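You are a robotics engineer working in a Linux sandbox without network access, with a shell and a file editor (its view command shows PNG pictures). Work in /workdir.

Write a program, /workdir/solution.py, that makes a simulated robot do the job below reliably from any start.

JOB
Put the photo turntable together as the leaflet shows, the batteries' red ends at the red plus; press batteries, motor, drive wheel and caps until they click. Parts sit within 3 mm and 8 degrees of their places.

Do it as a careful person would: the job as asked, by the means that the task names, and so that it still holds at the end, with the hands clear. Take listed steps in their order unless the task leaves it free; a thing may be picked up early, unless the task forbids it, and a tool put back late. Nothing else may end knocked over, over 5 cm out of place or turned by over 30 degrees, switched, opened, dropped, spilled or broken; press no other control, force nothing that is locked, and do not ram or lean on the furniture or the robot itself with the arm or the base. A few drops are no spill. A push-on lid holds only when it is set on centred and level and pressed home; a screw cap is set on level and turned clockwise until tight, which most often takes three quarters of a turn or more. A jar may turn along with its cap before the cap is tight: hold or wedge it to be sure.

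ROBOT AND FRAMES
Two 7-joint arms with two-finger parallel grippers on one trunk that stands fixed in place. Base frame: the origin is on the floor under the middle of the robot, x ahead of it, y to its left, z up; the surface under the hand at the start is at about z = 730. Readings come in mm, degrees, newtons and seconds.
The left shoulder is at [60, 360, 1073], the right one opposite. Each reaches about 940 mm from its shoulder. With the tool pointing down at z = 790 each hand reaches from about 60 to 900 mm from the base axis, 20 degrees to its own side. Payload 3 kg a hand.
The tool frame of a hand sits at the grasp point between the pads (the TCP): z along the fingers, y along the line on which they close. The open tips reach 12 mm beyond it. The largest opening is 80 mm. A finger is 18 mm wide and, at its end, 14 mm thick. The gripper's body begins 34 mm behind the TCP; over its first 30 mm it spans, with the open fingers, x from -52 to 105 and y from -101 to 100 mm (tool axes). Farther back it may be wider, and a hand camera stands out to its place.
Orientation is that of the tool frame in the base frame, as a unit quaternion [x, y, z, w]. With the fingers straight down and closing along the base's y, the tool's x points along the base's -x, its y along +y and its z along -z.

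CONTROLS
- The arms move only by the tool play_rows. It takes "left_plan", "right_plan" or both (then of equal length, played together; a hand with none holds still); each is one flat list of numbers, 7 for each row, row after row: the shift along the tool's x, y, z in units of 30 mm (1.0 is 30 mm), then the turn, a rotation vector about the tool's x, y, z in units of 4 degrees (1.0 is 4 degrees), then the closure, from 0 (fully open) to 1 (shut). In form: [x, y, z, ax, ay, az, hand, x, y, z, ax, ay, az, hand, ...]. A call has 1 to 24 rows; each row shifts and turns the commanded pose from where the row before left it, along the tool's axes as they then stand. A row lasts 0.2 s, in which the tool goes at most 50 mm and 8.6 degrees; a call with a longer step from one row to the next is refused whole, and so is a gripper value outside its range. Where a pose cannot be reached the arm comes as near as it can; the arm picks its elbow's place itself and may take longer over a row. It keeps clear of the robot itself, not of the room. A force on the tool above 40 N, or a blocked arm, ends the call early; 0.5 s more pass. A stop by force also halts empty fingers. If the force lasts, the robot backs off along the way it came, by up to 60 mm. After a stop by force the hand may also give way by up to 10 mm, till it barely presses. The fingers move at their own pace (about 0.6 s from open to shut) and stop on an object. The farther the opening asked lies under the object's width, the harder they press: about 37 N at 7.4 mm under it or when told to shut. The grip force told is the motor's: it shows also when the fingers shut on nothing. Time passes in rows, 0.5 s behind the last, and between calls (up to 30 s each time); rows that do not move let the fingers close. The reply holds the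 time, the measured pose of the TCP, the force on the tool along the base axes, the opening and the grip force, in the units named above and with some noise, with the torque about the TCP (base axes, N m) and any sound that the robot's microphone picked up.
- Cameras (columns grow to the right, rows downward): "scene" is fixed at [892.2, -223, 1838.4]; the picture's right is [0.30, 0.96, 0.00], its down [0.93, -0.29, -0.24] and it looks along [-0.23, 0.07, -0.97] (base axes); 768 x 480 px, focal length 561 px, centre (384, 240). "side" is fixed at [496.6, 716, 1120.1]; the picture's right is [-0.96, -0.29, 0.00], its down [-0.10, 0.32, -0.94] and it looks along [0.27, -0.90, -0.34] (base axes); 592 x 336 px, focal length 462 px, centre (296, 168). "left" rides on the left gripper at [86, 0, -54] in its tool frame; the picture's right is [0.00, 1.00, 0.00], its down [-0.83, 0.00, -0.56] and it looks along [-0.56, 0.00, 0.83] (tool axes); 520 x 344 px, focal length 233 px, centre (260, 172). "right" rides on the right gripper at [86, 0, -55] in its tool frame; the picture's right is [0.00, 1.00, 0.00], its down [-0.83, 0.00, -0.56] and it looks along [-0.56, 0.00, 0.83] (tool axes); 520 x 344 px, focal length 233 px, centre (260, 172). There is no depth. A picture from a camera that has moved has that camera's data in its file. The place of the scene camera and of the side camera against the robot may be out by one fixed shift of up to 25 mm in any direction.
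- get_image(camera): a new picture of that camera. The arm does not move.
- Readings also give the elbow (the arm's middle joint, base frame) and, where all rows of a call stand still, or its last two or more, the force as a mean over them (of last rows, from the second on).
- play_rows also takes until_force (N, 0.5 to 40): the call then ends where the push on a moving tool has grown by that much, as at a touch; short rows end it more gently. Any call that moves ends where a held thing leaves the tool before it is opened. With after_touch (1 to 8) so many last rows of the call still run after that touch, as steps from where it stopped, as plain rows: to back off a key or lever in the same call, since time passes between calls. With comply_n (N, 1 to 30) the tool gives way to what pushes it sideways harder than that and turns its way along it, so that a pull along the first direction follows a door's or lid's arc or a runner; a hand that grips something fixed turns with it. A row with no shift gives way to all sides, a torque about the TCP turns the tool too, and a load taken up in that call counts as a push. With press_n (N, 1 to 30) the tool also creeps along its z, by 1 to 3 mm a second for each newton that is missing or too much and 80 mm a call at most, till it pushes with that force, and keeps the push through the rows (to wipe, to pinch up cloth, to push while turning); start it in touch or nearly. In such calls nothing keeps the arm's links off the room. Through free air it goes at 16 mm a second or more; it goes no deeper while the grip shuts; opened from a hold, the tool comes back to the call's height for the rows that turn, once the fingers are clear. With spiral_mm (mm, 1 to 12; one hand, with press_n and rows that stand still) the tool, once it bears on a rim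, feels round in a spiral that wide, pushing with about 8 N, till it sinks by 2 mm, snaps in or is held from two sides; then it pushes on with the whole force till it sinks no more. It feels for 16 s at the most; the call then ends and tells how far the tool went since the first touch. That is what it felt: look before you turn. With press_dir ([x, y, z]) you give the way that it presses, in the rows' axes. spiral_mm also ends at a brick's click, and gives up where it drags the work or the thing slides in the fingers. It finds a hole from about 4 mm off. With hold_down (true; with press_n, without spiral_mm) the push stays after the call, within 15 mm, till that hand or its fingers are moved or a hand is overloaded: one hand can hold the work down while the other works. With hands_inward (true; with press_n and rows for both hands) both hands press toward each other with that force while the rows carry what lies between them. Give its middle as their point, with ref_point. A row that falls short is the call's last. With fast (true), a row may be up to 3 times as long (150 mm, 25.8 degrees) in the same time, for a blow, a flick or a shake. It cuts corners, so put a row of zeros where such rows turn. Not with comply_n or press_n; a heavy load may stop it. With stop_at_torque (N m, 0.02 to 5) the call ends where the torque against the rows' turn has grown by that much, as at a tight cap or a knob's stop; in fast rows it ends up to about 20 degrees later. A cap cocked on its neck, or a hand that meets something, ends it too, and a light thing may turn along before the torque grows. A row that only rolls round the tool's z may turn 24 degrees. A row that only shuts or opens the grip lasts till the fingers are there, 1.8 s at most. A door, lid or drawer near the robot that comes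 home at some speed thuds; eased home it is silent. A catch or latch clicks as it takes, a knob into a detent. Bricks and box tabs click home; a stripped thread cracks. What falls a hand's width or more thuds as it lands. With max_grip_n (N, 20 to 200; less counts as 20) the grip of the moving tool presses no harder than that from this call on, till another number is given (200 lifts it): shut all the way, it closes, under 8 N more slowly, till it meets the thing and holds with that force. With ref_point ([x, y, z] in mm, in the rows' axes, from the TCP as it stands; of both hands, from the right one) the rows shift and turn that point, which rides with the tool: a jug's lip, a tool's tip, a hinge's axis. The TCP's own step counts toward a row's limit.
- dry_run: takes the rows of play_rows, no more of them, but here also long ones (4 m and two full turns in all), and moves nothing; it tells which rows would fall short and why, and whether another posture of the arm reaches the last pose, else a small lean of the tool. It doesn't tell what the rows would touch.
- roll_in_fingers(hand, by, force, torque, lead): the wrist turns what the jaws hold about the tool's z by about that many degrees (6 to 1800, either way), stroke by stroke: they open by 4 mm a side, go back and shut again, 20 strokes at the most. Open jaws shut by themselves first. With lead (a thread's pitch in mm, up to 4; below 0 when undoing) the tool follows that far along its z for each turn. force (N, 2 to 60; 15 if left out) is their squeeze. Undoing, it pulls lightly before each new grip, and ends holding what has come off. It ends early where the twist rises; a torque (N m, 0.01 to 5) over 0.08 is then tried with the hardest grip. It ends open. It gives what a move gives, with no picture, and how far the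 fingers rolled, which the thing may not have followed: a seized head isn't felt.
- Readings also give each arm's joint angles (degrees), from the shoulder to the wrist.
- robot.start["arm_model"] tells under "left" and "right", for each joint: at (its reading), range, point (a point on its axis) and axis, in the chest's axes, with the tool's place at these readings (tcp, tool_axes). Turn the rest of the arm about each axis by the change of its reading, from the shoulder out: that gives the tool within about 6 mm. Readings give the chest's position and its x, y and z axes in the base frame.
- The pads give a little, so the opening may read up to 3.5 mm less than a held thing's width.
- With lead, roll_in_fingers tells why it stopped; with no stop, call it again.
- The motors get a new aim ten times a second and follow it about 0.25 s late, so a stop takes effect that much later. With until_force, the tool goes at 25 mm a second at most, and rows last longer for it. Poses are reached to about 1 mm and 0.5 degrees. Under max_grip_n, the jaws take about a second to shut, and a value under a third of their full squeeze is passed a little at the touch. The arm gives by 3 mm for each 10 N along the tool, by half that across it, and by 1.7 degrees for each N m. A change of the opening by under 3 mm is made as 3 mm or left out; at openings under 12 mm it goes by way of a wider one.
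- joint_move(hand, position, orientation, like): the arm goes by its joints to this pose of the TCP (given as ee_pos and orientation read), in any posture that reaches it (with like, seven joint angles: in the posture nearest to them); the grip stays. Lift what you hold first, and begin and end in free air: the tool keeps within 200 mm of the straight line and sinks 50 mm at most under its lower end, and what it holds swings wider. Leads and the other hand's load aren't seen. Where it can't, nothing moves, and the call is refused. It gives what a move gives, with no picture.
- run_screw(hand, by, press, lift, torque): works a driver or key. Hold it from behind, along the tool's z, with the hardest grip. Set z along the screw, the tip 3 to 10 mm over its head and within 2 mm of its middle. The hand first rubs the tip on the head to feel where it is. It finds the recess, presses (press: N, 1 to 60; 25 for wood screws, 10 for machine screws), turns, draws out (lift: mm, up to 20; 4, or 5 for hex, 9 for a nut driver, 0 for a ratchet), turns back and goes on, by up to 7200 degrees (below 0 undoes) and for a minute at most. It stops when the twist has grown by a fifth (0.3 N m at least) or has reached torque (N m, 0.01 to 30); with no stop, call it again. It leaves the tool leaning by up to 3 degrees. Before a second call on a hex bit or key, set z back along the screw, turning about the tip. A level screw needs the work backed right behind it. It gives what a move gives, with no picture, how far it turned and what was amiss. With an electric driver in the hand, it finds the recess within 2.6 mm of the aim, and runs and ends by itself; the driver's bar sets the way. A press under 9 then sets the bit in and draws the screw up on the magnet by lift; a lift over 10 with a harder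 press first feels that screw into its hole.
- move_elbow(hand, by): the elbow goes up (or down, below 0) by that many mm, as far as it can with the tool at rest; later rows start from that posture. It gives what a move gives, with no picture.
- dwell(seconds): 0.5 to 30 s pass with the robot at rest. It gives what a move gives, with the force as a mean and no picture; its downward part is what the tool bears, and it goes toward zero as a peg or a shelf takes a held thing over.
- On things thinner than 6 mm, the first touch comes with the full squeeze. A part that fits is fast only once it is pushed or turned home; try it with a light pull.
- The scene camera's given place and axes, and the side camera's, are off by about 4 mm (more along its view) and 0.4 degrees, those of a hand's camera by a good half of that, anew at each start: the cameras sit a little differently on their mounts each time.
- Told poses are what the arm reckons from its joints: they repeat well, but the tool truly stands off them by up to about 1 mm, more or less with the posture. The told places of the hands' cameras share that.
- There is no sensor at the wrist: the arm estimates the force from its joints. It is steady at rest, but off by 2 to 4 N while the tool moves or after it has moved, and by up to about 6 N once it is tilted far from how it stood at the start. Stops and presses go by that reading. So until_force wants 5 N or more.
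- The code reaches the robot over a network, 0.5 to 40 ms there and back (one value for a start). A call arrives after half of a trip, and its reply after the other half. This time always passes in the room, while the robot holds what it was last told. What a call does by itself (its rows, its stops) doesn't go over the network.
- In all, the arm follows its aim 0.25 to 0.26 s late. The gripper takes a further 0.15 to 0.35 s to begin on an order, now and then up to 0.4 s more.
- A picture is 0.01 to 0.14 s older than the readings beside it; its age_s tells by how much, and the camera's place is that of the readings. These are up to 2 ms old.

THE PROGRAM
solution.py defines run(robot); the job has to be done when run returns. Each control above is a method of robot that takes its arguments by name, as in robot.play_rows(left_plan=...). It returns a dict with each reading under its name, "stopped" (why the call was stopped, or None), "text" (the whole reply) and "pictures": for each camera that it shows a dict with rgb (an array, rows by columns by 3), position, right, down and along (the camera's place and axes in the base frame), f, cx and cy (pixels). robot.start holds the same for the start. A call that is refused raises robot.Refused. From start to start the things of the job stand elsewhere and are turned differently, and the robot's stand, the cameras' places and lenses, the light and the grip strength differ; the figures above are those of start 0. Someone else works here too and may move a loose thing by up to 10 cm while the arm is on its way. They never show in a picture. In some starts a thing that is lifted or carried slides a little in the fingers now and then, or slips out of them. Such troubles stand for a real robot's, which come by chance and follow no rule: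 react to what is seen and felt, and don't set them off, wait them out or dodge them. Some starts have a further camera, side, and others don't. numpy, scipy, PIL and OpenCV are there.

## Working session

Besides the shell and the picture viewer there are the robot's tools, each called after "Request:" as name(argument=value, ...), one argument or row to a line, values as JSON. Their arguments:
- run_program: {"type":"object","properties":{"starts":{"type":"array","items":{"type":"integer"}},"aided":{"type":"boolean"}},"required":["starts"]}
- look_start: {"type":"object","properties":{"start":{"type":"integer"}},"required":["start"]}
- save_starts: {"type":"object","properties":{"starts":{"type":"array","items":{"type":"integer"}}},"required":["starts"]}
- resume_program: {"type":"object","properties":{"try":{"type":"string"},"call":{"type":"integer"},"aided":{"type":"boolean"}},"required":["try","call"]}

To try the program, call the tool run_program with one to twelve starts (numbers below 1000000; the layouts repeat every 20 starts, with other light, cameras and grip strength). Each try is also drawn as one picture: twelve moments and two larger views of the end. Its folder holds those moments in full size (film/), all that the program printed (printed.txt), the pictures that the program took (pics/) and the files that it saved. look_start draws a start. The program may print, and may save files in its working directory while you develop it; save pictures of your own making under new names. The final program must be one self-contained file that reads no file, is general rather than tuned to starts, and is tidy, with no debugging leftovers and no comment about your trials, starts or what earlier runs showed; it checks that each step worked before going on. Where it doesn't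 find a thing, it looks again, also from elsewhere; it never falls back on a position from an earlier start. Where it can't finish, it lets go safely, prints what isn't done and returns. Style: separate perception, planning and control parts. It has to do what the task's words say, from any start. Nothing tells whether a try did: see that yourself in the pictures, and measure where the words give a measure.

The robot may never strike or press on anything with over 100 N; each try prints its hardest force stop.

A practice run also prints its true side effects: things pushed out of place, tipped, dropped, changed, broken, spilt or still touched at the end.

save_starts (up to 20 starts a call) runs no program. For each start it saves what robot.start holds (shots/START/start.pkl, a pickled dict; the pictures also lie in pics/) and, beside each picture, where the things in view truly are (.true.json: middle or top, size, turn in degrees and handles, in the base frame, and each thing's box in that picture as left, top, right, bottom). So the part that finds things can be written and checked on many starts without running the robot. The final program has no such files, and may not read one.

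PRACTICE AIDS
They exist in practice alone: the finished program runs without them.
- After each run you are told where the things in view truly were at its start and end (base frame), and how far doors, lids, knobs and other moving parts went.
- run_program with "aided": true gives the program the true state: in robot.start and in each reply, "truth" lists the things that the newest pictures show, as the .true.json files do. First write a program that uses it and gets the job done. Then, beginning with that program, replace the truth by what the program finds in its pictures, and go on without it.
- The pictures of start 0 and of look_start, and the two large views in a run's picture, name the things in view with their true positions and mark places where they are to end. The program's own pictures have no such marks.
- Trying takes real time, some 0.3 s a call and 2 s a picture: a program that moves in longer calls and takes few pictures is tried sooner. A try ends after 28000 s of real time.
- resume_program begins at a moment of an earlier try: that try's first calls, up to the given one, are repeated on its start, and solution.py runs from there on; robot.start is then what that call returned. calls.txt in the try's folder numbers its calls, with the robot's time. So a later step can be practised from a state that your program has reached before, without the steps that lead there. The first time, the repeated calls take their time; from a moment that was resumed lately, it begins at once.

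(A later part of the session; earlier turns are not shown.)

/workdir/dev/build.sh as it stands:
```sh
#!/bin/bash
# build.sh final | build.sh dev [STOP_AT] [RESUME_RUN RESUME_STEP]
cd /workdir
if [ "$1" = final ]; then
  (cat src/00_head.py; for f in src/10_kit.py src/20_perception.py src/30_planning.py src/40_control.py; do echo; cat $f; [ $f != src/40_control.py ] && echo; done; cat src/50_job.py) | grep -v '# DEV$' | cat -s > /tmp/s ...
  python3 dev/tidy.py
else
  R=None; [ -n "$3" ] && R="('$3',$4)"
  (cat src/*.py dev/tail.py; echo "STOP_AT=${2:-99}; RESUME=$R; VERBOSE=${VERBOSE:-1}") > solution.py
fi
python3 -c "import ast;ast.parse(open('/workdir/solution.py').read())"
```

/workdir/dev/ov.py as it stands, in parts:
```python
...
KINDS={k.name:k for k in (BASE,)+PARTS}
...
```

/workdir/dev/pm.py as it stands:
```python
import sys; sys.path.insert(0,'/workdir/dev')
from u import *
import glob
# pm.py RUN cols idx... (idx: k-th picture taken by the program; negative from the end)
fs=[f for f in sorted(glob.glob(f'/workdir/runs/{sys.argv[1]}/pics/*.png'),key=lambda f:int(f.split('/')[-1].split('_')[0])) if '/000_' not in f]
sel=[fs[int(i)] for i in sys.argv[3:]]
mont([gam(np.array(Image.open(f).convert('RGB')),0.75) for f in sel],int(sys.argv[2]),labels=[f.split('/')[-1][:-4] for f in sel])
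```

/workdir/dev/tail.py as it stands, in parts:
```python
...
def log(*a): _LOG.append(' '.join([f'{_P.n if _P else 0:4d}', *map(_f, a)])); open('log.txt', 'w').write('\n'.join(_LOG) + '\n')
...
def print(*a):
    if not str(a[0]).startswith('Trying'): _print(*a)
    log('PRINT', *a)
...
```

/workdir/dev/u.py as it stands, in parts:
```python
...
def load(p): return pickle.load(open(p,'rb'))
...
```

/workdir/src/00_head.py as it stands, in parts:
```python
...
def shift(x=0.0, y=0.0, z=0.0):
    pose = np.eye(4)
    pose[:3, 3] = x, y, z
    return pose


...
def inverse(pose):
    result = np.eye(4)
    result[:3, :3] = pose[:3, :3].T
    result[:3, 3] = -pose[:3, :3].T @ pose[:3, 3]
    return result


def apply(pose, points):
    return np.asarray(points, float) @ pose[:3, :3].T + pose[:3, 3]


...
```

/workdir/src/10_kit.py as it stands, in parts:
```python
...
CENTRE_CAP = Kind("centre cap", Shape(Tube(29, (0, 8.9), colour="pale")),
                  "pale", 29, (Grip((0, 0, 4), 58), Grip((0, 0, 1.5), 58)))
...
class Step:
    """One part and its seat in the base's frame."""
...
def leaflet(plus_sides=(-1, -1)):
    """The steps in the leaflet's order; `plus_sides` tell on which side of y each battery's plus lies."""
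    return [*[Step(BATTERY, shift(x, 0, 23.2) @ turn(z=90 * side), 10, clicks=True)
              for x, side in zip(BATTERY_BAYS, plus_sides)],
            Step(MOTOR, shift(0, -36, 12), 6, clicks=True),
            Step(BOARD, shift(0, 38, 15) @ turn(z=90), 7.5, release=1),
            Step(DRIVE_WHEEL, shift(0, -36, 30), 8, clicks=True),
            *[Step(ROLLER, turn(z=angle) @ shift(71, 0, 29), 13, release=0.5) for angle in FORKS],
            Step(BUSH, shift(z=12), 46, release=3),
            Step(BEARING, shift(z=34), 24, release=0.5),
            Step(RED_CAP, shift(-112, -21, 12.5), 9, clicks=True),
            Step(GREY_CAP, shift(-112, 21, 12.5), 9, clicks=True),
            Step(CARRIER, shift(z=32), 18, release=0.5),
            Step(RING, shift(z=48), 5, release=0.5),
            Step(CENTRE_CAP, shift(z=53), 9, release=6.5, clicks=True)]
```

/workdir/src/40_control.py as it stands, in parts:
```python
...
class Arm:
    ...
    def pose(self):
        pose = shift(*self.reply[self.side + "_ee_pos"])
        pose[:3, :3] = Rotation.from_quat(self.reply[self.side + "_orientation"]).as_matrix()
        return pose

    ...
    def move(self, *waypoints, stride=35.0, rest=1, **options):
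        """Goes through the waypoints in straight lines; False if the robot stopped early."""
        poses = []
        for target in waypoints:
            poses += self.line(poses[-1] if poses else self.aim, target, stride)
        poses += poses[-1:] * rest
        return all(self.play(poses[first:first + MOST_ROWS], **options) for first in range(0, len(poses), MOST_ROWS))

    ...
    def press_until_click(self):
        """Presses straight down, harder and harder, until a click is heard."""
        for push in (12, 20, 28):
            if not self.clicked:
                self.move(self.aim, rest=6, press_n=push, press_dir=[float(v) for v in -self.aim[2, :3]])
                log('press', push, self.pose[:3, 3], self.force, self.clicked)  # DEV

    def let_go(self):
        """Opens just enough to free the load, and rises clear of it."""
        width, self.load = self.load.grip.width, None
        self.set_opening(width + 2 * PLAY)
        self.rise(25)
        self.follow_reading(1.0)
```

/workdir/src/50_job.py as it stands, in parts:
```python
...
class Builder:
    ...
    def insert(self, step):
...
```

```bash
cd /workdir; grep -v home_in runs/$(ls runs | tail -1)/log.txt | cut -c1-170 | head -70
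```

```text
 473 === step 16 platter ring t 595.50
 477 spot [719.02 51.54 735.00] [0.00 0.00 0.00]
 479 observe platter ring [826.50 152.22 742.32] [-0.14 0.15 0.00] 0.97
 479 take (0.00 [-0.14 0.15 0.00]) 71 51.78 3.18
 482    free z 0.39
 482 observe platter ring [826.70 152.15 742.03] [-0.28 -0.04 -0.00] 0.84
 485    at grasp [0.11 0.06 -0.05]
 486 closed 58.20 35.70
 489    held [0.09 -0.18 -0.30] 0.87 | slid [0.29 -0.22 -0.36] 0.18 0.91
 491    ! touch
 491 set down [720.20 51.15 741.72] [-1.10 -0.50 0.40]
 496 observe platter ring [718.63 51.50 741.81] [-0.07 -0.54 -0.12] 0.98
 496 take (-0.12 [-0.07 -0.54 0.00]) 71 19.67 6.03
 499    free z -0.21
 499 observe platter ring [718.62 51.60 741.98] [-0.67 0.22 179.88] 0.91
 502    at grasp [-0.77 0.15 -0.22]
 503 closed 58.40 36.60
 504 leave (-0.82 [-0.25 -0.21 0.00]) 6.44
 506    held [-0.04 0.23 0.49] 0.89 | slid [-0.11 0.23 0.51] 0.09 0.90
 506 base [747.13 -199.28 730.47] -0.35 0.72
 510 probe 0 0 [-0.19 -0.36 0.58] entry 5 [-0.70 1.40 -1.50]
 511 down [-0.09 -0.46 0.28] [-0.20 1.50 -1.50] False
 514 placed [-0.31 -0.53 0.11] [-0.03 0.11 -0.00] 0.93
 514 === step 17 centre cap t 652.20
 517 spot [721.10 31.23 735.00] [0.00 0.00 0.00]
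 520 observe centre cap [850.60 -13.06 734.41] [-0.00 -0.00 0.00] 0.93
 520 take (-165.00 [7.76 -28.98 0.00]) 70 6.30 16.90
 523    free z -0.58
 523 observe centre cap [850.92 -13.05 734.99] [0.00 -0.00 -165.00] 0.83
 526    at grasp [0.05 0.21 -0.08]
 527 closed 56.40 36.10
 530    held [-0.08 -0.06 0.07] 0.90 | slid [-0.56 -0.06 0.38] 0.29 0.97
 532 set down [721.73 31.37 735.18] [0.10 2.30 2.90]
 537 observe centre cap [721.72 31.80 734.73] [-0.11 0.15 -179.96] 0.94
 537 take (0.04 [0.09 0.07 0.00]) 70 12.67 6.44
 540    free z -0.22
 540 observe centre cap [721.53 31.90 734.99] [0.09 0.07 0.04] 0.93
 543    at grasp [0.05 0.22 -0.09]
 544 closed 56.40 36.10
 545 leave (-0.27 [-0.02 0.21 0.00]) 5.73
 547    held [-0.03 -0.00 -0.10] 0.85 | slid [-0.24 -0.01 0.07] 0.11 0.87
 547 base [746.79 -199.86 730.21] -2.72 0.87
 551 probe 0 0 [-0.11 0.30 5.99] entry 9 [-0.10 0.30 0.50]
 552 down [-0.11 0.30 5.99] [0.00 0.40 0.50] False
 558    ! touch
 558    > heard: snap
 558 tips [1.57 -0.98 1.90]
 561 placed [-2.30 0.13 2.24] [0.00 0.43 0.00] 0.64
 561 PRINT Trying again, as the centre cap is not in its place
 564 PRINT Trying again, as there is no free place for the centre cap
 566 PRINT Trying again, as there is no free place for the centre cap
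 568 PRINT Trying again, as there is no free place for the centre cap
 570 PRINT Trying again, as there is no free place for the centre cap
 572 PRINT Trying again, as there is no free place for the centre cap
 574 PRINT Trying again, as there is no free place for the centre cap
 576 PRINT Trying again, as there is no free place for the centre cap
 576 PRINT Giving up, as there is no free place for the centre cap. Not built in: centre cap.
 577 end t 748.80
```

View /workdir/runs/019_start26/film.png

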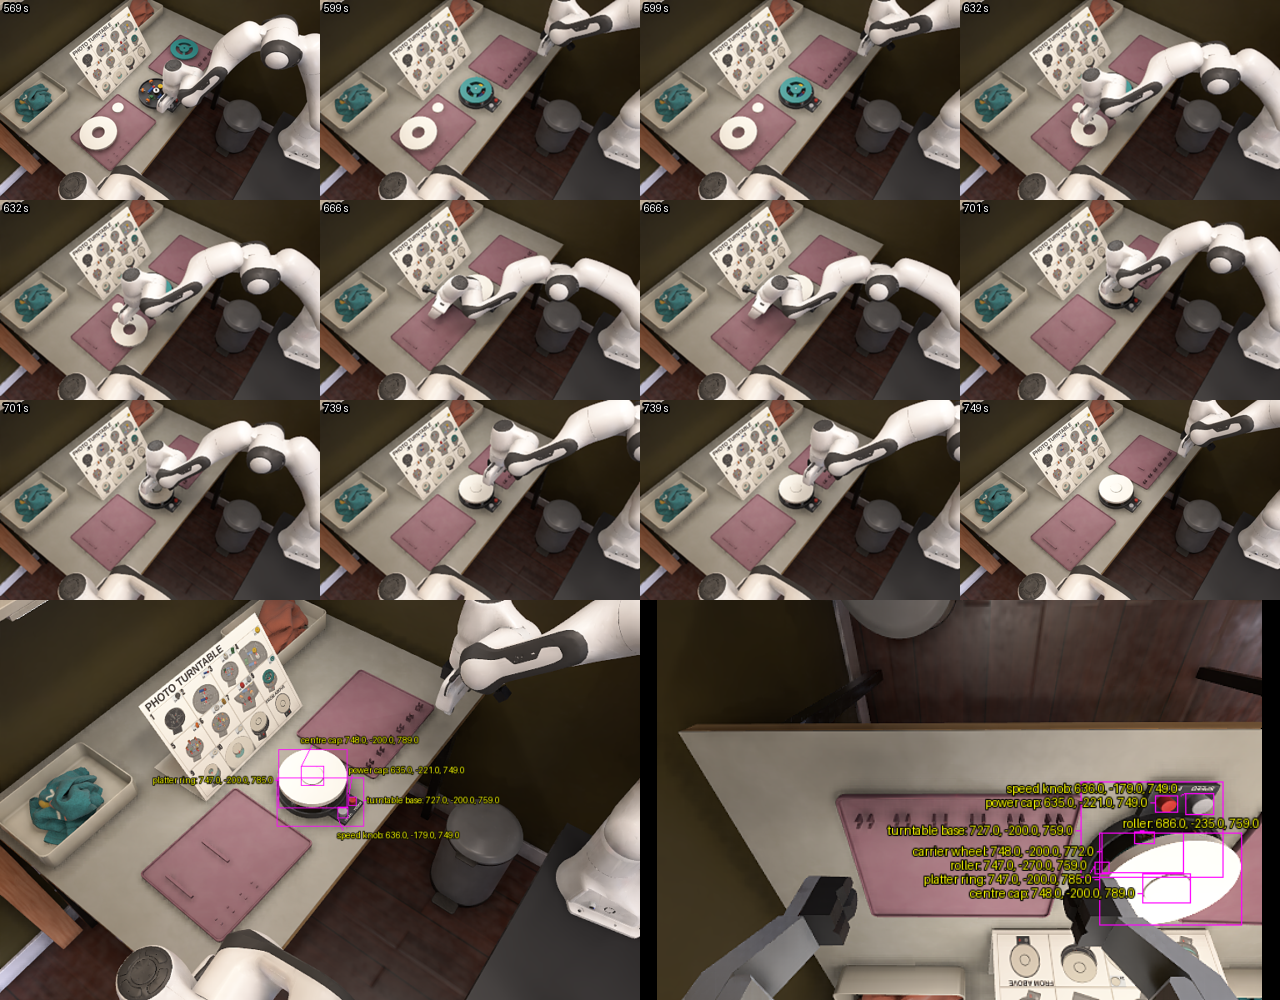

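```bash
cd /workdir; python3 - <<'E'
import pickle
T=pickle.load(open('runs/019_start26/truths.pkl','rb'))
for n,c,t in T[-9:]:
    th=t['things'] if isinstance(t,dict) else t
    print(n,[(x['name'],x['centre'],x['size'],x['foot_top_z'],x['tilt']) for x in th if x['name'] in('centre cap','platter ring','carrier wheel')][-2:])
E
```

```text
547 [('platter ring', [747.0, -200.0, 785.0], [176.0, 176.0, 14.0], [778.0, 792.0], 0), ('centre cap', [747.0, -199.0, 805.0], [58.0, 58.0, 9.0], [800.0, 810.0], 0)]
561 [('platter ring', [747.0, -200.0, 785.0], [176.0, 176.0, 14.0], [778.0, 792.0], 0), ('centre cap', [748.0, -200.0, 789.0], [58.0, 58.0, 9.0], [785.0, 794.0], 0)]
564 [('platter ring', [747.0, -200.0, 785.0], [176.0, 176.0, 14.0], [778.0, 792.0], 0), ('centre cap', [748.0, -200.0, 789.0], [58.0, 58.0, 9.0], [785.0, 794.0], 0)]
566 [('platter ring', [747.0, -200.0, 785.0], [176.0, 176.0, 14.0], [778.0, 792.0], 0), ('centre cap', [748.0, -200.0, 789.0], [58.0, 58.0, 9.0], [785.0, 794.0], 0)]
568 [('platter ring', [747.0, -200.0, 785.0], [176.0, 176.0, 14.0], [778.0, 792.0], 0), ('centre cap', [748.0, -200.0, 789.0], [58.0, 58.0, 9.0], [785.0, 794.0], 0)]
570 [('platter ring', [747.0, -200.0, 785.0], [176.0, 176.0, 14.0], [778.0, 792.0], 0), ('centre cap', [748.0, -200.0, 789.0], [58.0, 58.0, 9.0], [785.0, 794.0], 0)]
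572 [('platter ring', [747.0, -200.0, 785.0], [176.0, 176.0, 14.0], [778.0, 792.0], 0), ('centre cap', [748.0, -200.0, 789.0], [58.0, 58.0, 9.0], [785.0, 794.0], 0)]
574 [('platter ring', [747.0, -200.0, 785.0], [176.0, 176.0, 14.0], [778.0, 792.0], 0), ('centre cap', [748.0, -200.0, 789.0], [58.0, 58.0, 9.0], [785.0, 794.0], 0)]
576 [('platter ring', [747.0, -200.0, 785.0], [176.0, 176.0, 14.0], [778.0, 792.0], 0), ('centre cap', [748.0, -200.0, 789.0], [58.0, 58.0, 9.0], [785.0, 794.0], 0)]
```

```bash
cd /workdir; python3 - <<'E'
p='src/10_kit.py'; s=open(p).read()
s=s.replace("Step(CENTRE_CAP, shift(z=53), 9, release=6.5, clicks=True)","Step(CENTRE_CAP, shift(z=55), 7, release=4.5, clicks=True)")
s=s.replace("shift(0, -36, 30), 8,","shift(0, -36, 30.6), 7.4,")
open(p,'w').write(s)
p='src/40_control.py'; s=open(p).read()
old=s[s.index("        for push in (12, 20, 28):"):s.index("    def let_go(")]
new='''        for push in (12, 20, 28):
            self.move(self.aim, rest=6, press_n=push, press_dir=[float(v) for v in -self.aim[2, :3]])
            log('press', push, self.pose[:3, 3], self.force, self.clicked)  # DEV
            if self.clicked:
                return

'''
s=s.replace(old,new)
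open(p,'w').write(s)
E
dev/build.sh dev
cat > dev/sm.sh <<'E'
#!/bin/bash
# summary of runs: sm.sh RUNNUMBER
for d in /workdir/runs/$1_*; do echo "## $(basename $d) $(grep -c . $d/calls.txt) calls"; awk '/=== step/{st=$4" "$5} /PRINT|  ! [^t]|heard: [^s]/{print "   [" st "]", $0}' $d/log.txt | cut -c1-${2:-150} | head -${3:-14}; done
E
chmod +x dev/sm.sh
```

```text
(no output)
```

Request:
run_program(
  starts=[101,104,107,110,112,117],
  aided=true,
)

```text
start 101: the program ran to its end; ended at 281 s after 176 calls; force stops 0; side effects: none; picture: runs/020_start101/film.png
truly, at the start (base frame, mm): turntable base middle [795.0, -205.0, 759.0], turned -90.0 degrees; roller middle [667.0, -357.0, 747.0], turned -93.0 degrees; roller middle [665.0, -409.0, 747.0], turned -93.0 degrees; roller middle [662.0, -461.0, 747.0], turned -93.0 degrees; roller middle [659.0, -512.0, 747.0], turned -93.0 degrees; roller middle [656.0, -564.0, 747.0], turned -93.0 degrees; roller middle [653.0, -616.0, 747.0], turned -93.0 degrees; circuit board middle [686.0, 44.0, 742.0], turned -92.0 degrees; brass bush middle [739.0, -366.0, 746.0], turned -93.0 degrees; thrust bearing middle [735.0, -431.0, 744.0], turned -93.0 degrees; carrier wheel middle [811.0, -581.0, 745.0], turned 22.0 degrees; platter ring middle [824.0, 149.0, 749.0], turned -92.0 degrees; battery middle [691.0, 199.0, 742.0], turned -92.0 degrees; battery middle [688.0, 119.0, 742.0], turned -92.0 degrees; motor middle [803.0, -369.0, 748.0], turned -93.0 degrees; drive wheel middle [835.0, -428.0, 739.0], turned -57.0 degrees
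truly, at the end (base frame, mm): turntable base middle [729.0, -203.0, 759.0], turned -89.0 degrees; roller middle [667.0, -357.0, 747.0], turned -93.0 degrees; roller middle [665.0, -409.0, 747.0], turned -93.0 degrees; roller middle [662.0, -461.0, 747.0], turned -93.0 degrees; roller middle [659.0, -512.0, 747.0], turned -93.0 degrees; roller middle [656.0, -564.0, 747.0], turned -93.0 degrees; roller middle [653.0, -616.0, 747.0], turned -93.0 degrees; circuit board middle [686.0, 44.0, 742.0], turned -92.0 degrees; brass bush middle [739.0, -366.0, 746.0], turned -93.0 degrees; thrust bearing middle [735.0, -431.0, 744.0], turned -93.0 degrees; carrier wheel middle [811.0, -581.0, 745.0], turned 22.0 degrees; platter ring middle [824.0, 149.0, 749.0], turned -92.0 degrees; battery middle [718.0, -204.0, 753.0], turned -89.0 degrees; battery middle [782.0, -202.0, 753.0], turned -88.0 degrees; motor middle [803.0, -369.0, 748.0], turned -93.0 degrees; drive wheel middle [835.0, -428.0, 739.0], turned -57.0 degrees
Giving up, as the battery was not found. Not built in: battery, motor, circuit board, drive wheel, roller, roller, roller, roller, roller, roller, brass bush, thrust bearing, red cap, grey cap, carrier wheel, platter ring, centre cap.

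start 104: the program ran to its end; ended at 602 s after 480 calls; force stops 0; side effects: none; picture: runs/020_start104/film.png
truly, at the start (base frame, mm): turntable base middle [785.0, -200.0, 759.0], turned -90.0 degrees; roller middle [663.0, -351.0, 747.0], turned -95.0 degrees; roller middle [658.0, -403.0, 747.0], turned -95.0 degrees; roller middle [654.0, -454.0, 747.0], turned -95.0 degrees; roller middle [650.0, -506.0, 747.0], turned -95.0 degrees; roller middle [646.0, -558.0, 747.0], turned -95.0 degrees; roller middle [642.0, -610.0, 747.0], turned -95.0 degrees; circuit board middle [671.0, 50.0, 742.0], turned -94.0 degrees; brass bush middle [734.0, -362.0, 746.0], turned -95.0 degrees; thrust bearing middle [728.0, -426.0, 744.0], turned -95.0 degrees; carrier wheel middle [802.0, -579.0, 745.0], turned 118.0 degrees; platter ring middle [849.0, 159.0, 749.0], turned 34.0 degrees; battery middle [680.0, 205.0, 742.0], turned -94.0 degrees; battery middle [675.0, 125.0, 742.0], turned -94.0 degrees; motor middle [798.0, -367.0, 748.0], turned -95.0 degrees; drive wheel middle [793.0, -432.0, 739.0], turned -95.0 degrees
truly, at the end (base frame, mm): turntable base middle [730.0, -199.0, 759.0], turned -88.0 degrees; roller middle [663.0, -352.0, 757.0], turned -95.0 degrees; roller middle [659.0, -404.0, 757.0], turned -95.0 degrees; roller middle [655.0, -450.0, 757.0], turned -95.0 degrees; roller middle [811.0, -160.0, 759.0], turned -147.0 degrees; roller middle [646.0, -554.0, 757.0], turned -95.0 degrees; roller middle [642.0, -606.0, 757.0], turned -94.0 degrees; circuit board middle [750.0, -161.0, 752.0], turned -88.0 degrees; brass bush middle [734.0, -360.0, 746.0], turned -95.0 degrees; thrust bearing middle [729.0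, -425.0, 744.0], turned -95.0 degrees; carrier wheel middle [802.0, -578.0, 745.0], turned 118.0 degrees; platter ring middle [849.0, 159.0, 749.0], turned 34.0 degrees; battery middle [783.0, -197.0, 753.0], turned -88.0 degrees; battery middle [719.0, -199.0, 753.0], turned -88.0 degrees; motor middle [752.0, -234.0, 755.0], turned -32.0 degrees; drive wheel middle [752.0, -234.0, 765.0], turned -22.0 degrees
Giving up, as the roller is not where it was. Not built in: roller, roller, roller, roller, roller, brass bush, thrust bearing, red cap, grey cap, carrier wheel, platter ring, centre cap.

start 107: the program ran to its end; ended at 246 s after 141 calls; force stops 0; side effects: none; picture: runs/020_start107/film.png
truly, at the start (base frame, mm): turntable base middle [785.0, -200.0, 759.0], turned -90.0 degrees; roller middle [669.0, -355.0, 747.0], turned -90.0 degrees; roller middle [669.0, -407.0, 747.0], turned -90.0 degrees; roller middle [669.0, -459.0, 747.0], turned -90.0 degrees; roller middle [669.0, -511.0, 747.0], turned -90.0 degrees; roller middle [669.0, -563.0, 747.0], turned -90.0 degrees; roller middle [669.0, -615.0, 747.0], turned -90.0 degrees; circuit board middle [695.0, 35.0, 742.0], turned -87.0 degrees; brass bush middle [740.0, -360.0, 746.0], turned -90.0 degrees; thrust bearing middle [740.0, -425.0, 744.0], turned -90.0 degrees; carrier wheel middle [829.0, -577.0, 745.0], turned -179.0 degrees; platter ring middle [822.0, 152.0, 749.0], turned -87.0 degrees; battery middle [685.0, 190.0, 742.0], turned -87.0 degrees; battery middle [689.0, 110.0, 742.0], turned -87.0 degrees; motor middle [805.0, -360.0, 748.0], turned -90.0 degrees; drive wheel middle [839.0, -423.0, 739.0], turned -166.0 degrees
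truly, at the end (base frame, mm): turntable base middle [730.0, -203.0, 759.0], turned -92.0 degrees; roller middle [669.0, -355.0, 747.0], turned -90.0 degrees; roller middle [669.0, -407.0, 747.0], turned -90.0 degrees; roller middle [669.0, -459.0, 747.0], turned -90.0 degrees; roller middle [669.0, -511.0, 747.0], turned -90.0 degrees; roller middle [669.0, -563.0, 747.0], turned -90.0 degrees; roller middle [669.0, -615.0, 747.0], turned -90.0 degrees; circuit board middle [695.0, 35.0, 742.0], turned -87.0 degrees; brass bush middle [740.0, -360.0, 746.0], turned -90.0 degrees; thrust bearing middle [740.0, -425.0, 744.0], turned -90.0 degrees; carrier wheel middle [829.0, -577.0, 745.0], turned -179.0 degrees; platter ring middle [822.0, 152.0, 749.0], turned -87.0 degrees; battery middle [685.0, 190.0, 742.0], turned -87.0 degrees; battery middle [689.0, 110.0, 742.0], turned -87.0 degrees; motor middle [805.0, -360.0, 748.0], turned -90.0 degrees; drive wheel middle [839.0, -423.0, 739.0], turned -166.0 degrees
Giving up, as the base was not seen well. Not built in: battery, battery, motor, circuit board, drive wheel, roller, roller, roller, roller, roller, roller, brass bush, thrust bearing, red cap, grey cap, carrier wheel, platter ring, centre cap.

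start 110: the program ran to its end; ended at 505 s after 389 calls; force stops 0; side effects: none; picture: runs/020_start110/film.png
truly, at the start (base frame, mm): turntable base middle [789.0, -195.0, 759.0], turned -92.0 degrees; roller middle [646.0, -363.0, 747.0], turned -88.0 degrees; roller middle [647.0, -415.0, 747.0], turned -88.0 degrees; roller middle [649.0, -467.0, 747.0], turned -88.0 degrees; roller middle [651.0, -519.0, 747.0], turned -88.0 degrees; roller middle [653.0, -571.0, 747.0], turned -88.0 degrees; roller middle [655.0, -623.0, 747.0], turned -88.0 degrees; circuit board middle [681.0, 54.0, 742.0], turned -91.0 degrees; brass bush middle [717.0, -366.0, 746.0], turned -88.0 degrees; thrust bearing middle [720.0, -431.0, 744.0], turned -88.0 degrees; carrier wheel middle [799.0, -550.0, 745.0], turned 5.0 degrees; platter ring middle [815.0, 162.0, 749.0], turned -91.0 degrees; battery middle [681.0, 209.0, 742.0], turned -91.0 degrees; battery middle [680.0, 129.0, 742.0], turned -91.0 degrees; motor middle [782.0, -363.0, 748.0], turned -88.0 degrees; drive wheel middle [822.0, -427.0, 739.0], turned 178.0 degrees
truly, at the end (base frame, mm): turntable base middle [704.0, -195.0, 759.0], turned -93.0 degrees; roller middle [646.0, -363.0, 747.0], turned -88.0 degrees; roller middle [647.0, -415.0, 747.0], turned -88.0 degrees; roller middle [649.0, -467.0, 747.0], turned -88.0 degrees; roller middle [651.0, -519.0, 747.0], turned -88.0 degrees; roller middle [653.0, -571.0, 747.0], turned -88.0 degrees; roller middle [655.0, -623.0, 747.0], turned -88.0 degrees; circuit board middle [681.0, 54.0, 742.0], turned -91.0 degrees; brass bush middle [717.0, -366.0, 746.0], turned -88.0 degrees; thrust bearing middle [720.0,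 -431.0, 744.0], turned -88.0 degrees; carrier wheel middle [799.0, -550.0, 745.0], turned 5.0 degrees; platter ring middle [816.0, 162.0, 749.0], turned -91.0 degrees; battery middle [630.0, -97.0, 737.0], turned 0.0 degrees; battery middle [756.0, -197.0, 753.0], turned -92.0 degrees; motor middle [782.0, -363.0, 748.0], turned -88.0 degrees; drive wheel middle [822.0, -427.0, 739.0], turned 178.0 degrees
Giving up, as the battery has slid too far in the fingers. Not built in: battery, battery, motor, circuit board, drive wheel, roller, roller, roller, roller, roller, roller, brass bush, thrust bearing, red cap, grey cap, carrier wheel, platter ring, centre cap.

start 112: the program ran to its end; ended at 482 s after 377 calls; force stops 0; side effects: none; picture: runs/020_start112/film.png
truly, at the start (base frame, mm): turntable base middle [779.0, -250.0, 759.0], turned -90.0 degrees; roller middle [653.0, -406.0, 747.0], turned -90.0 degrees; roller middle [654.0, -458.0, 747.0], turned -90.0 degrees; roller middle [654.0, -510.0, 747.0], turned -90.0 degrees; roller middle [654.0, -562.0, 747.0], turned -90.0 degrees; roller middle [655.0, -614.0, 747.0], turned -90.0 degrees; roller middle [655.0, -666.0, 747.0], turned -90.0 degrees; circuit board middle [688.0, -5.0, 742.0], turned -91.0 degrees; brass bush middle [725.0, -410.0, 746.0], turned -90.0 degrees; thrust bearing middle [725.0, -475.0, 744.0], turned -90.0 degrees; carrier wheel middle [816.0, -614.0, 745.0], turned -112.0 degrees; platter ring middle [823.0, 102.0, 749.0], turned -91.0 degrees; battery middle [689.0, 150.0, 742.0], turned -91.0 degrees; battery middle [688.0, 70.0, 742.0], turned -91.0 degrees; motor middle [790.0, -410.0, 748.0], turned -90.0 degrees; drive wheel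 middle [790.0, -475.0, 739.0], turned -90.0 degrees
truly, at the end (base frame, mm): turntable base middle [728.0, -251.0, 759.0], turned -92.0 degrees; roller middle [653.0, -406.0, 747.0], turned -90.0 degrees; roller middle [654.0, -458.0, 747.0], turned -90.0 degrees; roller middle [654.0, -510.0, 747.0], turned -90.0 degrees; roller middle [654.0, -562.0, 747.0], turned -90.0 degrees; roller middle [655.0, -614.0, 747.0], turned -90.0 degrees; roller middle [655.0, -666.0, 747.0], turned -90.0 degrees; circuit board middle [688.0, -6.0, 742.0], turned -91.0 degrees; brass bush middle [725.0, -410.0, 746.0], turned -90.0 degrees; thrust bearing middle [725.0, -475.0, 744.0], turned -90.0 degrees; carrier wheel middle [816.0, -614.0, 745.0], turned -112.0 degrees; platter ring middle [823.0, 102.0, 749.0], turned -91.0 degrees; battery middle [626.0, -151.0, 737.0], turned -2.0 degrees; battery middle [781.0, -253.0, 753.0], turned -92.0 degrees; motor middle [790.0, -410.0, 748.0], turned -90.0 degrees; drive wheel middle [790.0, -475.0, 739.0], turned -90.0 degrees
Giving up, as the battery did not go in. Not built in: battery, battery, motor, circuit board, drive wheel, roller, roller, roller, roller, roller, roller, brass bush, thrust bearing, red cap, grey cap, carrier wheel, platter ring, centre cap.

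start 117: the program ran to its end; ended at 484 s after 377 calls; force stops 0; side effects: none; picture: runs/020_start117/film.png
truly, at the start (base frame, mm): turntable base middle [790.0, -255.0, 759.0], turned -87.0 degrees; roller middle [669.0, -405.0, 747.0], turned -90.0 degrees; roller middle [669.0, -457.0, 747.0], turned -90.0 degrees; roller middle [669.0, -509.0, 747.0], turned -90.0 degrees; roller middle [669.0, -561.0, 747.0], turned -90.0 degrees; roller middle [669.0, -613.0, 747.0], turned -90.0 degrees; roller middle [669.0, -665.0, 747.0], turned -90.0 degrees; circuit board middle [681.0, 3.0, 742.0], turned -93.0 degrees; brass bush middle [740.0, -410.0, 746.0], turned -90.0 degrees; thrust bearing middle [740.0, -475.0, 744.0], turned -90.0 degrees; carrier wheel middle [805.0, -603.0, 745.0], turned -90.0 degrees; platter ring middle [820.0, 105.0, 749.0], turned -93.0 degrees; battery middle [688.0, 157.0, 742.0], turned -93.0 degrees; battery middle [684.0, 78.0, 742.0], turned -93.0 degrees; motor middle [805.0, -410.0, 748.0], turned -90.0 degrees; drive wheel middle [854.0, -475.0, 739.0], turned 127.0 degrees
truly, at the end (base frame, mm): turntable base middle [725.0, -258.0, 759.0], turned -88.0 degrees; roller middle [669.0, -405.0, 747.0], turned -90.0 degrees; roller middle [669.0, -457.0, 747.0], turned -90.0 degrees; roller middle [669.0, -509.0, 747.0], turned -90.0 degrees; roller middle [669.0, -561.0, 747.0], turned -90.0 degrees; roller middle [669.0, -613.0, 747.0], turned -90.0 degrees; roller middle [669.0, -665.0, 747.0], turned -90.0 degrees; circuit board middle [681.0, 3.0, 742.0], turned -93.0 degrees; brass bush middle [740.0, -410.0, 746.0], turned -90.0 degrees; thrust bearing middle [740.0, -475.0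, 744.0], turned -90.0 degrees; carrier wheel middle [805.0, -603.0, 745.0], turned -90.0 degrees; platter ring middle [820.0, 105.0, 749.0], turned -93.0 degrees; battery middle [650.0, -147.0, 737.0], turned -2.0 degrees; battery middle [778.0, -256.0, 753.0], turned -88.0 degrees; motor middle [805.0, -410.0, 748.0], turned -90.0 degrees; drive wheel middle [854.0, -475.0, 739.0], turned 127.0 degrees
Giving up, as the battery did not go in. Not built in: battery, battery, motor, circuit board, drive wheel, roller, roller, roller, roller, roller, roller, brass bush, thrust bearing, red cap, grey cap, carrier wheel, platter ring, centre cap.
```

```bash
cd /workdir; dev/sm.sh 020 130 6; grep calibrated runs/020_start107/log.txt | head -3; grep -A22 "=== step 1 " runs/020_start101/log.txt | grep -v home_in | tail -8;  grep -E "held|probe|leave|placed|down|press| base " runs/020_start101/log.txt | tail -14 | cut -c1-150
```

```text
## 020_start101 176 calls
   [1 battery]  103 PRINT Trying again, as the battery is not in its place
   [1 battery]  115 PRINT Trying again, as the battery was not found
   [1 battery]  125 PRINT Trying again, as the battery was not found
   [1 battery]  135 PRINT Trying again, as the battery was not found
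   [1 battery]  145 PRINT Trying again, as the battery was not found
   [1 battery]  155 PRINT Trying again, as the battery was not found
## 020_start104 480 calls
   [0 battery]   52    ! stopped in row 7 (right hand): the held thing left the tool; the commanded pose is now the measured one
   [0 battery]   52 PRINT Trying again, as the battery slipped out of the fingers
   [3 circuit]  169 PRINT Trying again, as the circuit board has slid too far in the fingers
   [3 circuit]  191 PRINT Trying again, as the circuit board is stuck above its seat
   [5 roller]  297 PRINT Trying again, as the roller did not go in
   [5 roller]  307 PRINT Trying again, as the roller is not where it was
## 020_start107 141 calls
   []   34 PRINT Trying again, as the base was not seen well
   []   49 PRINT Trying again, as the base was not seen well
   []   64 PRINT Trying again, as the base was not seen well
   []   79 PRINT Trying again, as the base was not seen well
   []   94 PRINT Trying again, as the base was not seen well
   []  109 PRINT Trying again, as the base was not seen well
## 020_start110 389 calls
   [0 battery]   74 PRINT Trying again, as the battery is not in its place
   [0 battery]  136 PRINT Trying again, as the battery did not go in
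   [0 battery]  182 PRINT Trying again, as the battery did not go in
   [0 battery]  228 PRINT Trying again, as the battery did not go in
   [0 battery]  274 PRINT Trying again, as the battery did not go in
   [0 battery]  320 PRINT Trying again, as the battery did not go in
## 020_start112 377 calls
   [0 battery]   62 PRINT Trying again, as the battery is not in its place
   [0 battery]  124 PRINT Trying again, as the battery did not go in
   [0 battery]  170 PRINT Trying again, as the battery did not go in
   [0 battery]  216 PRINT Trying again, as the battery did not go in
   [0 battery]  262 PRINT Trying again, as the battery did not go in
   [0 battery]  308 PRINT Trying again, as the battery did not go in
## 020_start117 377 calls
   [0 battery]   62 PRINT Trying again, as the battery is not in its place
   [0 battery]   95 PRINT Trying again, as the battery has slid too far in the fingers
   [0 battery]  141 PRINT Trying again, as the battery did not go in
   [0 battery]  187 PRINT Trying again, as the battery did not go in
   [0 battery]  233 PRINT Trying again, as the battery did not go in
   [0 battery]  279 PRINT Trying again, as the battery did not go in
  34 calibrated right [752.32 -204.88 730.00] [89.14 -0.75 -55.83] (0.34 0.23 0.37 0.31 0.21 0.19)
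  49 calibrated right [752.86 -204.99 730.00] [88.29 -0.55 -55.90] (0.33 0.18 0.33 0.28 0.19 0.17)
  64 calibrated right [753.14 -205.14 730.00] [87.77 -1.11 -57.15] (0.36 0.18 0.38 0.27 0.18 0.17)
  84 observe battery [624.13 -103.54 737.75] [0.03 0.29 0.51] 0.91
  84 take (0.51 [0.03 0.29 0.00]) 26 8.52 6.75
  87    free z 0.43
  87 observe battery [624.49 -103.69 737.20] [0.03 0.29 0.56] 0.88
  90    at grasp [-0.24 0.50 -0.00]
  91 closed 13.10 32.10
  92 leave (-88.86 [0.37 -15.06 0.00]) 5.69
  94    held [0.01 0.05 -0.39] 0.73 | slid [-0.43 0.04 0.14] -1.42 0.75
  58 down [0.08 0.56 1.87] [0.20 1.10 5.90] False
  59 press 12 [784.20 -201.70 760.10] [-4.70 -0.30 13.40] True
  59 pressed [0.48 0.76 -0.33]
  62 placed [0.49 -1.81 1.88] [0.27 -1.04 0.69] 0.82
  77    held [0.01 -0.03 -0.19] 0.77 | slid [0.69 -0.02 -0.66] 0.53 0.79
  79 set down [625.03 -104.71 737.09] [-0.50 1.20 1.60]
  92 leave (-88.86 [0.37 -15.06 0.00]) 5.69
  94    held [0.01 0.05 -0.39] 0.73 | slid [-0.43 0.04 0.14] -1.42 0.75
  94 base [749.33 -202.60 729.78] 1.41 0.73
  98 probe 0 0 [0.52 -0.09 6.58] entry 10 [-0.20 0.20 2.60]
  99 down [0.42 0.01 1.28] [-2.20 0.90 5.90] True
 100 press 12 [715.50 -203.40 760.90] [-4.30 -0.10 10.90] True
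 100 pressed [0.32 -0.19 -0.12]
 103 placed [-0.17 3.01 2.02] [0.02 0.86 -0.04] 0.81
```

```bash
cd /workdir; head -8 runs/020_start107/log.txt | cut -c1-200; python3 dev/pm.py 020_start107 3 5 6 7 8 9 10; grep -h calibrated runs/020_start1{01,04,10,12,17}/log.txt | cut -c1-120
```

```text
  10 find_base (([809.88 -203.40 722.21] 0.56))
  10 survey ((motor 0.97) (platter ring 0.95) (red cap 0.93) (centre cap 0.91) (grey cap 0.90) (drive wheel 0.85) (battery 0.77) (brass bush 0.76) (thrust bearing 0.75) (battery 0.74) (carrier wheel 0
  13 base [809.73 -202.90 728.77] -0.42 0.37
  16 base [809.49 -202.85 729.86] -0.10 0.33
  22 base [754.02 -206.19 728.89] -2.28 0.37
  34 calibrated right [752.32 -204.88 730.00] [89.14 -0.75 -55.83] (0.34 0.23 0.37 0.31 0.21 0.19)
  34 PRINT Trying again, as the base was not seen well
  37 base [753.94 -206.05 728.84] -2.43 0.37
  34 calibrated right [749.39 -203.09 729.99] [86.22 -1.46 -52.56] (0.77 0.71 0.74 0.72 0.76 0.71)
  40 calibrated left [749.44 -203.66 729.99] [84.57 0.44 -51.34] (0.66 0.64)
  34 calibrated right [750.44 -197.43 730.00] [85.58 -3.54 -53.17] (0.66 0.64 0.66 0.62 0.68 0.66)
  40 calibrated left [751.15 -197.53 730.00] [85.25 0.86 -49.28] (0.66 0.63)
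  46 calibrated right [744.45 -190.63 730.00] [84.16 -1.08 -50.12] (0.73 0.68 0.74 0.71 0.73 0.69)
  52 calibrated left [744.87 -191.81 730.00] [84.76 1.60 -54.47] (0.67 0.63)
  34 calibrated right [759.98 -251.45 730.01] [84.29 0.87 -53.44] (0.67 0.57 0.63 0.61 0.62 0.61)
  40 calibrated left [759.86 -252.72 730.01] [85.80 -2.22 -55.61] (0.62 0.62)
  34 calibrated right [761.98 -256.20 730.00] [89.92 0.13 -56.06] (0.72 0.73 0.74 0.73 0.75 0.72)
  40 calibrated left [762.32 -256.37 730.00] [87.34 -1.05 -58.56] (0.62 0.62)
```

View /workdir/pics/m.png

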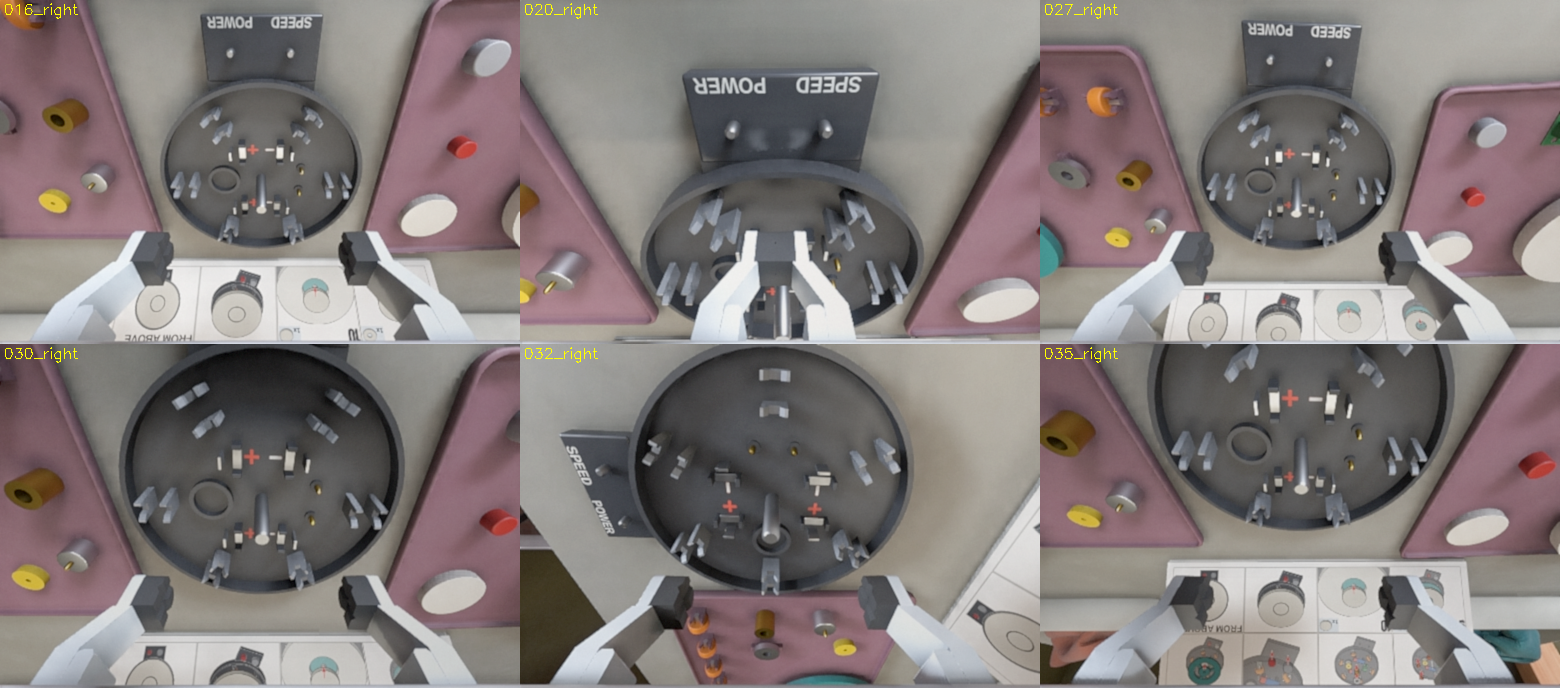

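```bash
cd /workdir; grep -E "=== step|held|probe|down|pressed|PRINT|placed|  ! [^t]|heard|closed" runs/020_start104/log.txt | cut -c1-135 | head -88
```

```text
  40 === step 0 battery t 72.40
  50 closed 13.30 33.10
  52    ! stopped in row 7 (right hand): the held thing left the tool; the commanded pose is now the measured one
  52 PRINT Trying again, as the battery slipped out of the fingers
  64 closed 13.30 33.10
  67    held [0.00 -0.04 0.78] 0.87 | slid [0.13 -0.04 0.71] 0.29 0.88
  69 set down [609.25 -107.93 737.12] [-2.00 -0.10 3.50]
  81 closed 13.30 33.40
  84    held [-0.00 0.00 -0.50] 0.34 | slid [-0.32 -0.30 5.34] -6.01 0.74
  88 probe 0 0 [0.16 0.16 6.19] entry 10 [-1.50 -0.50 2.10]
  89    > heard: snap
  89 down [0.06 0.16 1.29] [-2.80 -0.10 6.10] True
  90 pressed [-0.04 -0.14 -0.01]
  93 placed [0.47 1.44 1.74] [0.07 1.09 -0.17] 0.69
  93 === step 1 battery t 150.60
 105 closed 13.30 33.50
 108    held [-0.00 0.16 -0.66] 0.75 | slid [-1.10 0.16 0.30] -1.10 0.77
 112 probe 0 0 [0.19 -0.42 6.60] entry 10 [1.30 1.40 2.40]
 113    > heard: snap
 113 down [0.39 -0.12 1.80] [-1.60 -1.30 6.40] True
 114 pressed [0.29 -0.12 0.10]
 117 placed [0.20 -2.38 1.82] [-0.02 -1.22 -0.06] 0.77
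 117 === step 2 motor t 180.40
 126 closed 22.80 32.40
 129    held [-0.01 0.08 -0.48] 0.72 | slid [-1.75 0.15 0.47] -1.36 0.83
 133 probe 0 0 [-0.15 0.60 4.11] entry 6 [-0.10 1.60 4.10]
 136 probe 0.70 0 [0.03 0.20 4.79] entry 6 [-0.80 -0.10 4.40]
 139 probe -0.70 0 [0.07 0.30 3.82] entry 6 [-0.20 -0.20 3.90]
 142 probe 0 0.60 [-0.55 -0.08 4.91] entry 6 [-1.00 -0.70 5.10]
 145 probe 0 -0.60 [0.15 -0.31 4.81] entry 6 [-1.50 -1.90 5.70]
 148 probe 1.40 0 [0.52 0.00 4.77] entry 6 [-0.20 -0.20 5.30]
 151 probe -1.40 0 [-0.21 -0.30 2.24] entry 6 [-0.10 -0.60 1.20]
 152 down [-0.01 -0.20 0.44] [-0.20 0.20 3.80] False
 154    > heard: snap
 154 pressed [0.69 -0.10 -0.76]
 157 placed [0.47 0.95 -0.67] [-0.48 1.06 0.00] 0.74
 157 === step 3 circuit board t 228.60
 166 closed 13.30 32.70
 169    held [-0.00 -0.03 0.56] 0.43 | slid [1.92 -0.32 -7.33] -19.64 0.51
 169 PRINT Trying again, as the circuit board has slid too far in the fingers
 172 set down [669.45 49.52 746.40] [0.20 -0.60 1.10]
 183 closed 13.30 33.50
 186    held [0.00 0.05 0.61] 0.41 | slid [-5.14 -0.22 3.19] -4.52 0.52
 190 probe 0 0 [0.38 0.44 5.11] entry 7.50 [-0.80 -1.30 3.60]
 191 down [0.38 0.44 5.01] [-1.40 -1.20 7.20] False
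 191 PRINT Trying again, as the circuit board is stuck above its seat
 194 set down [670.17 51.75 733.10] [0.50 -0.60 1.30]
 205 closed 12.90 32.60
 208    held [-0.00 0.15 -0.13] 0.44 | slid [-3.17 0.15 0.95] -0.84 0.62
 212 probe 0 0 [0.89 -0.41 6.92] entry 7.50 [-0.70 -1.50 6.80]
 215 probe 0.70 0 [0.27 -0.81 7.31] entry 7.50 [0.20 -1.30 6.60]
 218 probe -0.70 0 [0.71 0.09 6.83] entry 7.50 [-0.60 -0.60 5.80]
 221 probe 0 0.60 [0.59 0.11 7.12] entry 7.50 [-1.40 -1.30 5.90]
 224 probe 0 -0.60 [0.39 0.47 7.12] entry 7.50 [-0.90 -1.50 5.30]
 227 probe 1.40 0 [0.55 -0.51 7.20] entry 7.50 [-0.40 -1.00 6.60]
 230 probe -1.40 0 [-0.07 0.59 4.24] entry 7.50 [1.10 1.80 1.20]
 231 down [-0.07 0.49 1.64] [1.00 2.00 2.60] False
 234 placed [0.10 -0.96 0.22] [-0.14 -1.13 0.20] 0.73
 234 === step 4 drive wheel t 314.20
 243 closed 25.50 31.70
 246    held [-0.00 0.17 -0.62] 0.77 | slid [-1.52 0.21 0.35] -1.41 0.79
 250 probe 0 0 [-0.05 -0.55 3.51] entry 7.40 [0.40 0.10 1.00]
 251 down [0.15 -0.15 1.11] [-0.30 -0.60 5.30] False
 253    > heard: snap
 253 pressed [0.75 0.15 -0.19]
 256 placed [0.70 -0.63 0.89] [0.04 -0.59 -0.00] 0.90
 256 === step 5 roller t 342.20
 265 closed 20.70 33.00
 268    held [0.00 0.10 -0.09] 0.54 | slid [-3.54 0.27 1.73] -2.29 0.69
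 272 probe 0 0 [-0.18 0.49 12.77] entry 13 [-1.40 -0.50 5.30]
 275 probe 0.70 0 [0.32 0.36 12.85] entry 13 [-1.70 0.10 4.70]
 278 probe -0.70 0 [0.33 0.42 13.00] entry 13 [-1.20 -0.90 5.40]
 281 probe 0 0.60 [0.54 -0.12 12.77] entry 13 [-0.80 0.10 4.70]
 284 probe 0 -0.60 [0.71 0.90 13.27] entry 13 [-2.30 -0.60 7.10]
 287 probe 1.40 0 [0.71 0.63 12.82] entry 13 [-2.60 -1.70 5.00]
 290 probe -1.40 0 [0.53 0.65 12.92] entry 13 [-1.70 -1.30 6.30]
 293 probe 0.70 0.60 [0.43 -0.35 12.75] entry 13 [-1.50 -0.90 4.70]
 296 probe -0.70 -0.60 [0.01 1.03 12.79] entry 13 [-1.40 -0.70 5.70]
 297 PRINT Trying again, as the roller did not go in
 300 set down [653.43 -454.47 759.98] [0.20 -0.80 1.00]
 307 PRINT Trying again, as the roller is not where it was
 317 closed 20.70 32.50
 320    held [-0.01 0.16 0.17] 0.52 | slid [-2.03 0.21 1.17] 4.71 0.67
 324 probe 0 0 [0.26 0.05 13.85] entry 13 [-3.10 -1.80 10.50]
 327 probe 0.70 0 [0.65 0.32 14.01] entry 13 [-3.20 -1.10 9.90]
 330 probe -0.70 0 [0.67 0.18 12.69] entry 13 [3.40 0.20 2.40]
 333 probe 0 0.60 [-0.12 0.94 9.45] entry 13 [2.10 0.80 -0.10]
 334 down [0.58 0.64 1.65] [2.50 2.20 2.20] False
```

```bash
cd /workdir; cat > dev/holds.py <<'E'
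import sys; sys.path.insert(0,'/workdir/dev')
from ov import *
NAME={'red cap':'power cap','grey cap':'speed knob'}
def centre(k):
    P=np.vstack([p for p,_ in k.shape.creases]); c=(P.min(0)+P.max(0))/2
    return {'battery':np.zeros(3),'motor':np.array([0,0,13.]),'carrier wheel':np.array([0,0,10.5]),'circuit board':np.array([0,0,7.])}.get(k.name,c)
def truth_of(m,pose):
    th=m['truth']['things'] if isinstance(m['truth'],dict) else m['truth']
    c=[t for t in th or [] if t['name']==NAME.get(m['kind'],m['kind'])]
    return min(c,key=lambda t:np.linalg.norm(t['centre']-pose[:3,3])) if c else None
if __name__=='__main__':
  for run in sys.argv[2:]:
    for m in load(f'runs/{run}/marks.pkl'):
        if m['tag']==sys.argv[1]:
            t=truth_of(m,m['pose']); k=KINDS[m['kind']]
            if t:
                a=apply(inverse(m['tool']),t['centre']); b=apply(inverse(m['tool'])@m['pose'],centre(k))
                print(m['n'],m['kind'][:7],'true',a.round(1),'est',b.round(1),'tilt',t['tilt'],t['foot_top_z'])
E
python3 dev/holds.py hold 020_start104; python3 dev/ov.py 020_start104 5 84h 129h 169h 186h 208h 246h 268h 320h 307o 108h
```

```text
67 battery true [ 0.8  0.3 10. ] est [-0.  -0.   9.3] tilt 10 [740.0, 757.0]
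84 battery true [-1.7  0.4 14.3] est [-1.3 -0.3 14.8] tilt 27 [754.0, 778.0]
108 battery true [ 0.6 -0.7  8.9] est [0.4 0.2 7.9] tilt 35 [761.0, 781.0]
129 motor true [-2.7  0.4  6.2] est [-4.2  0.2  6.9] tilt 0 [756.0, 782.0]
169 circuit true [-0.2  0.  12.5] est [ 4.6 -0.3  5.9] tilt 0 [760.0, 775.0]
186 circuit true [-0.  -0.3 13.7] est [-4.4 -0.2 16.4] tilt 1 [760.0, 775.0]
208 circuit true [-0.4 -0.5 13.4] est [-3.5  0.1 14.5] tilt 1 [761.0, 775.0]
246 drive w true [0.1 0.3 9.4] est [0.1 0.2 9.5] tilt 0 [777.0, 785.0]
268 roller true [-0.1  0.   6. ] est [-3.1  0.3  7.9] tilt 16 [768.0, 795.0]
320 roller true [ 0.4 -0.6  4.8] est [-2.4  0.2  7.1] tilt 15 [767.0, 794.0]
349 roller true [-0.2  0.2  4.6] est [-0.1 -0.   4.1] tilt 16 [767.0, 795.0]
368 roller true [-0.5 -0.1  5.4] est [ 0.8 -0.1  4.4] tilt 15 [767.0, 794.0]
391 roller true [0.5 0.2 4.5] est [-2.3  0.3  6.8] tilt 15 [767.0, 794.0]
443 roller true [-0.1 -0.5  5.1] est [-2.5  0.2  7.2] tilt 14 [769.0, 796.0]
```

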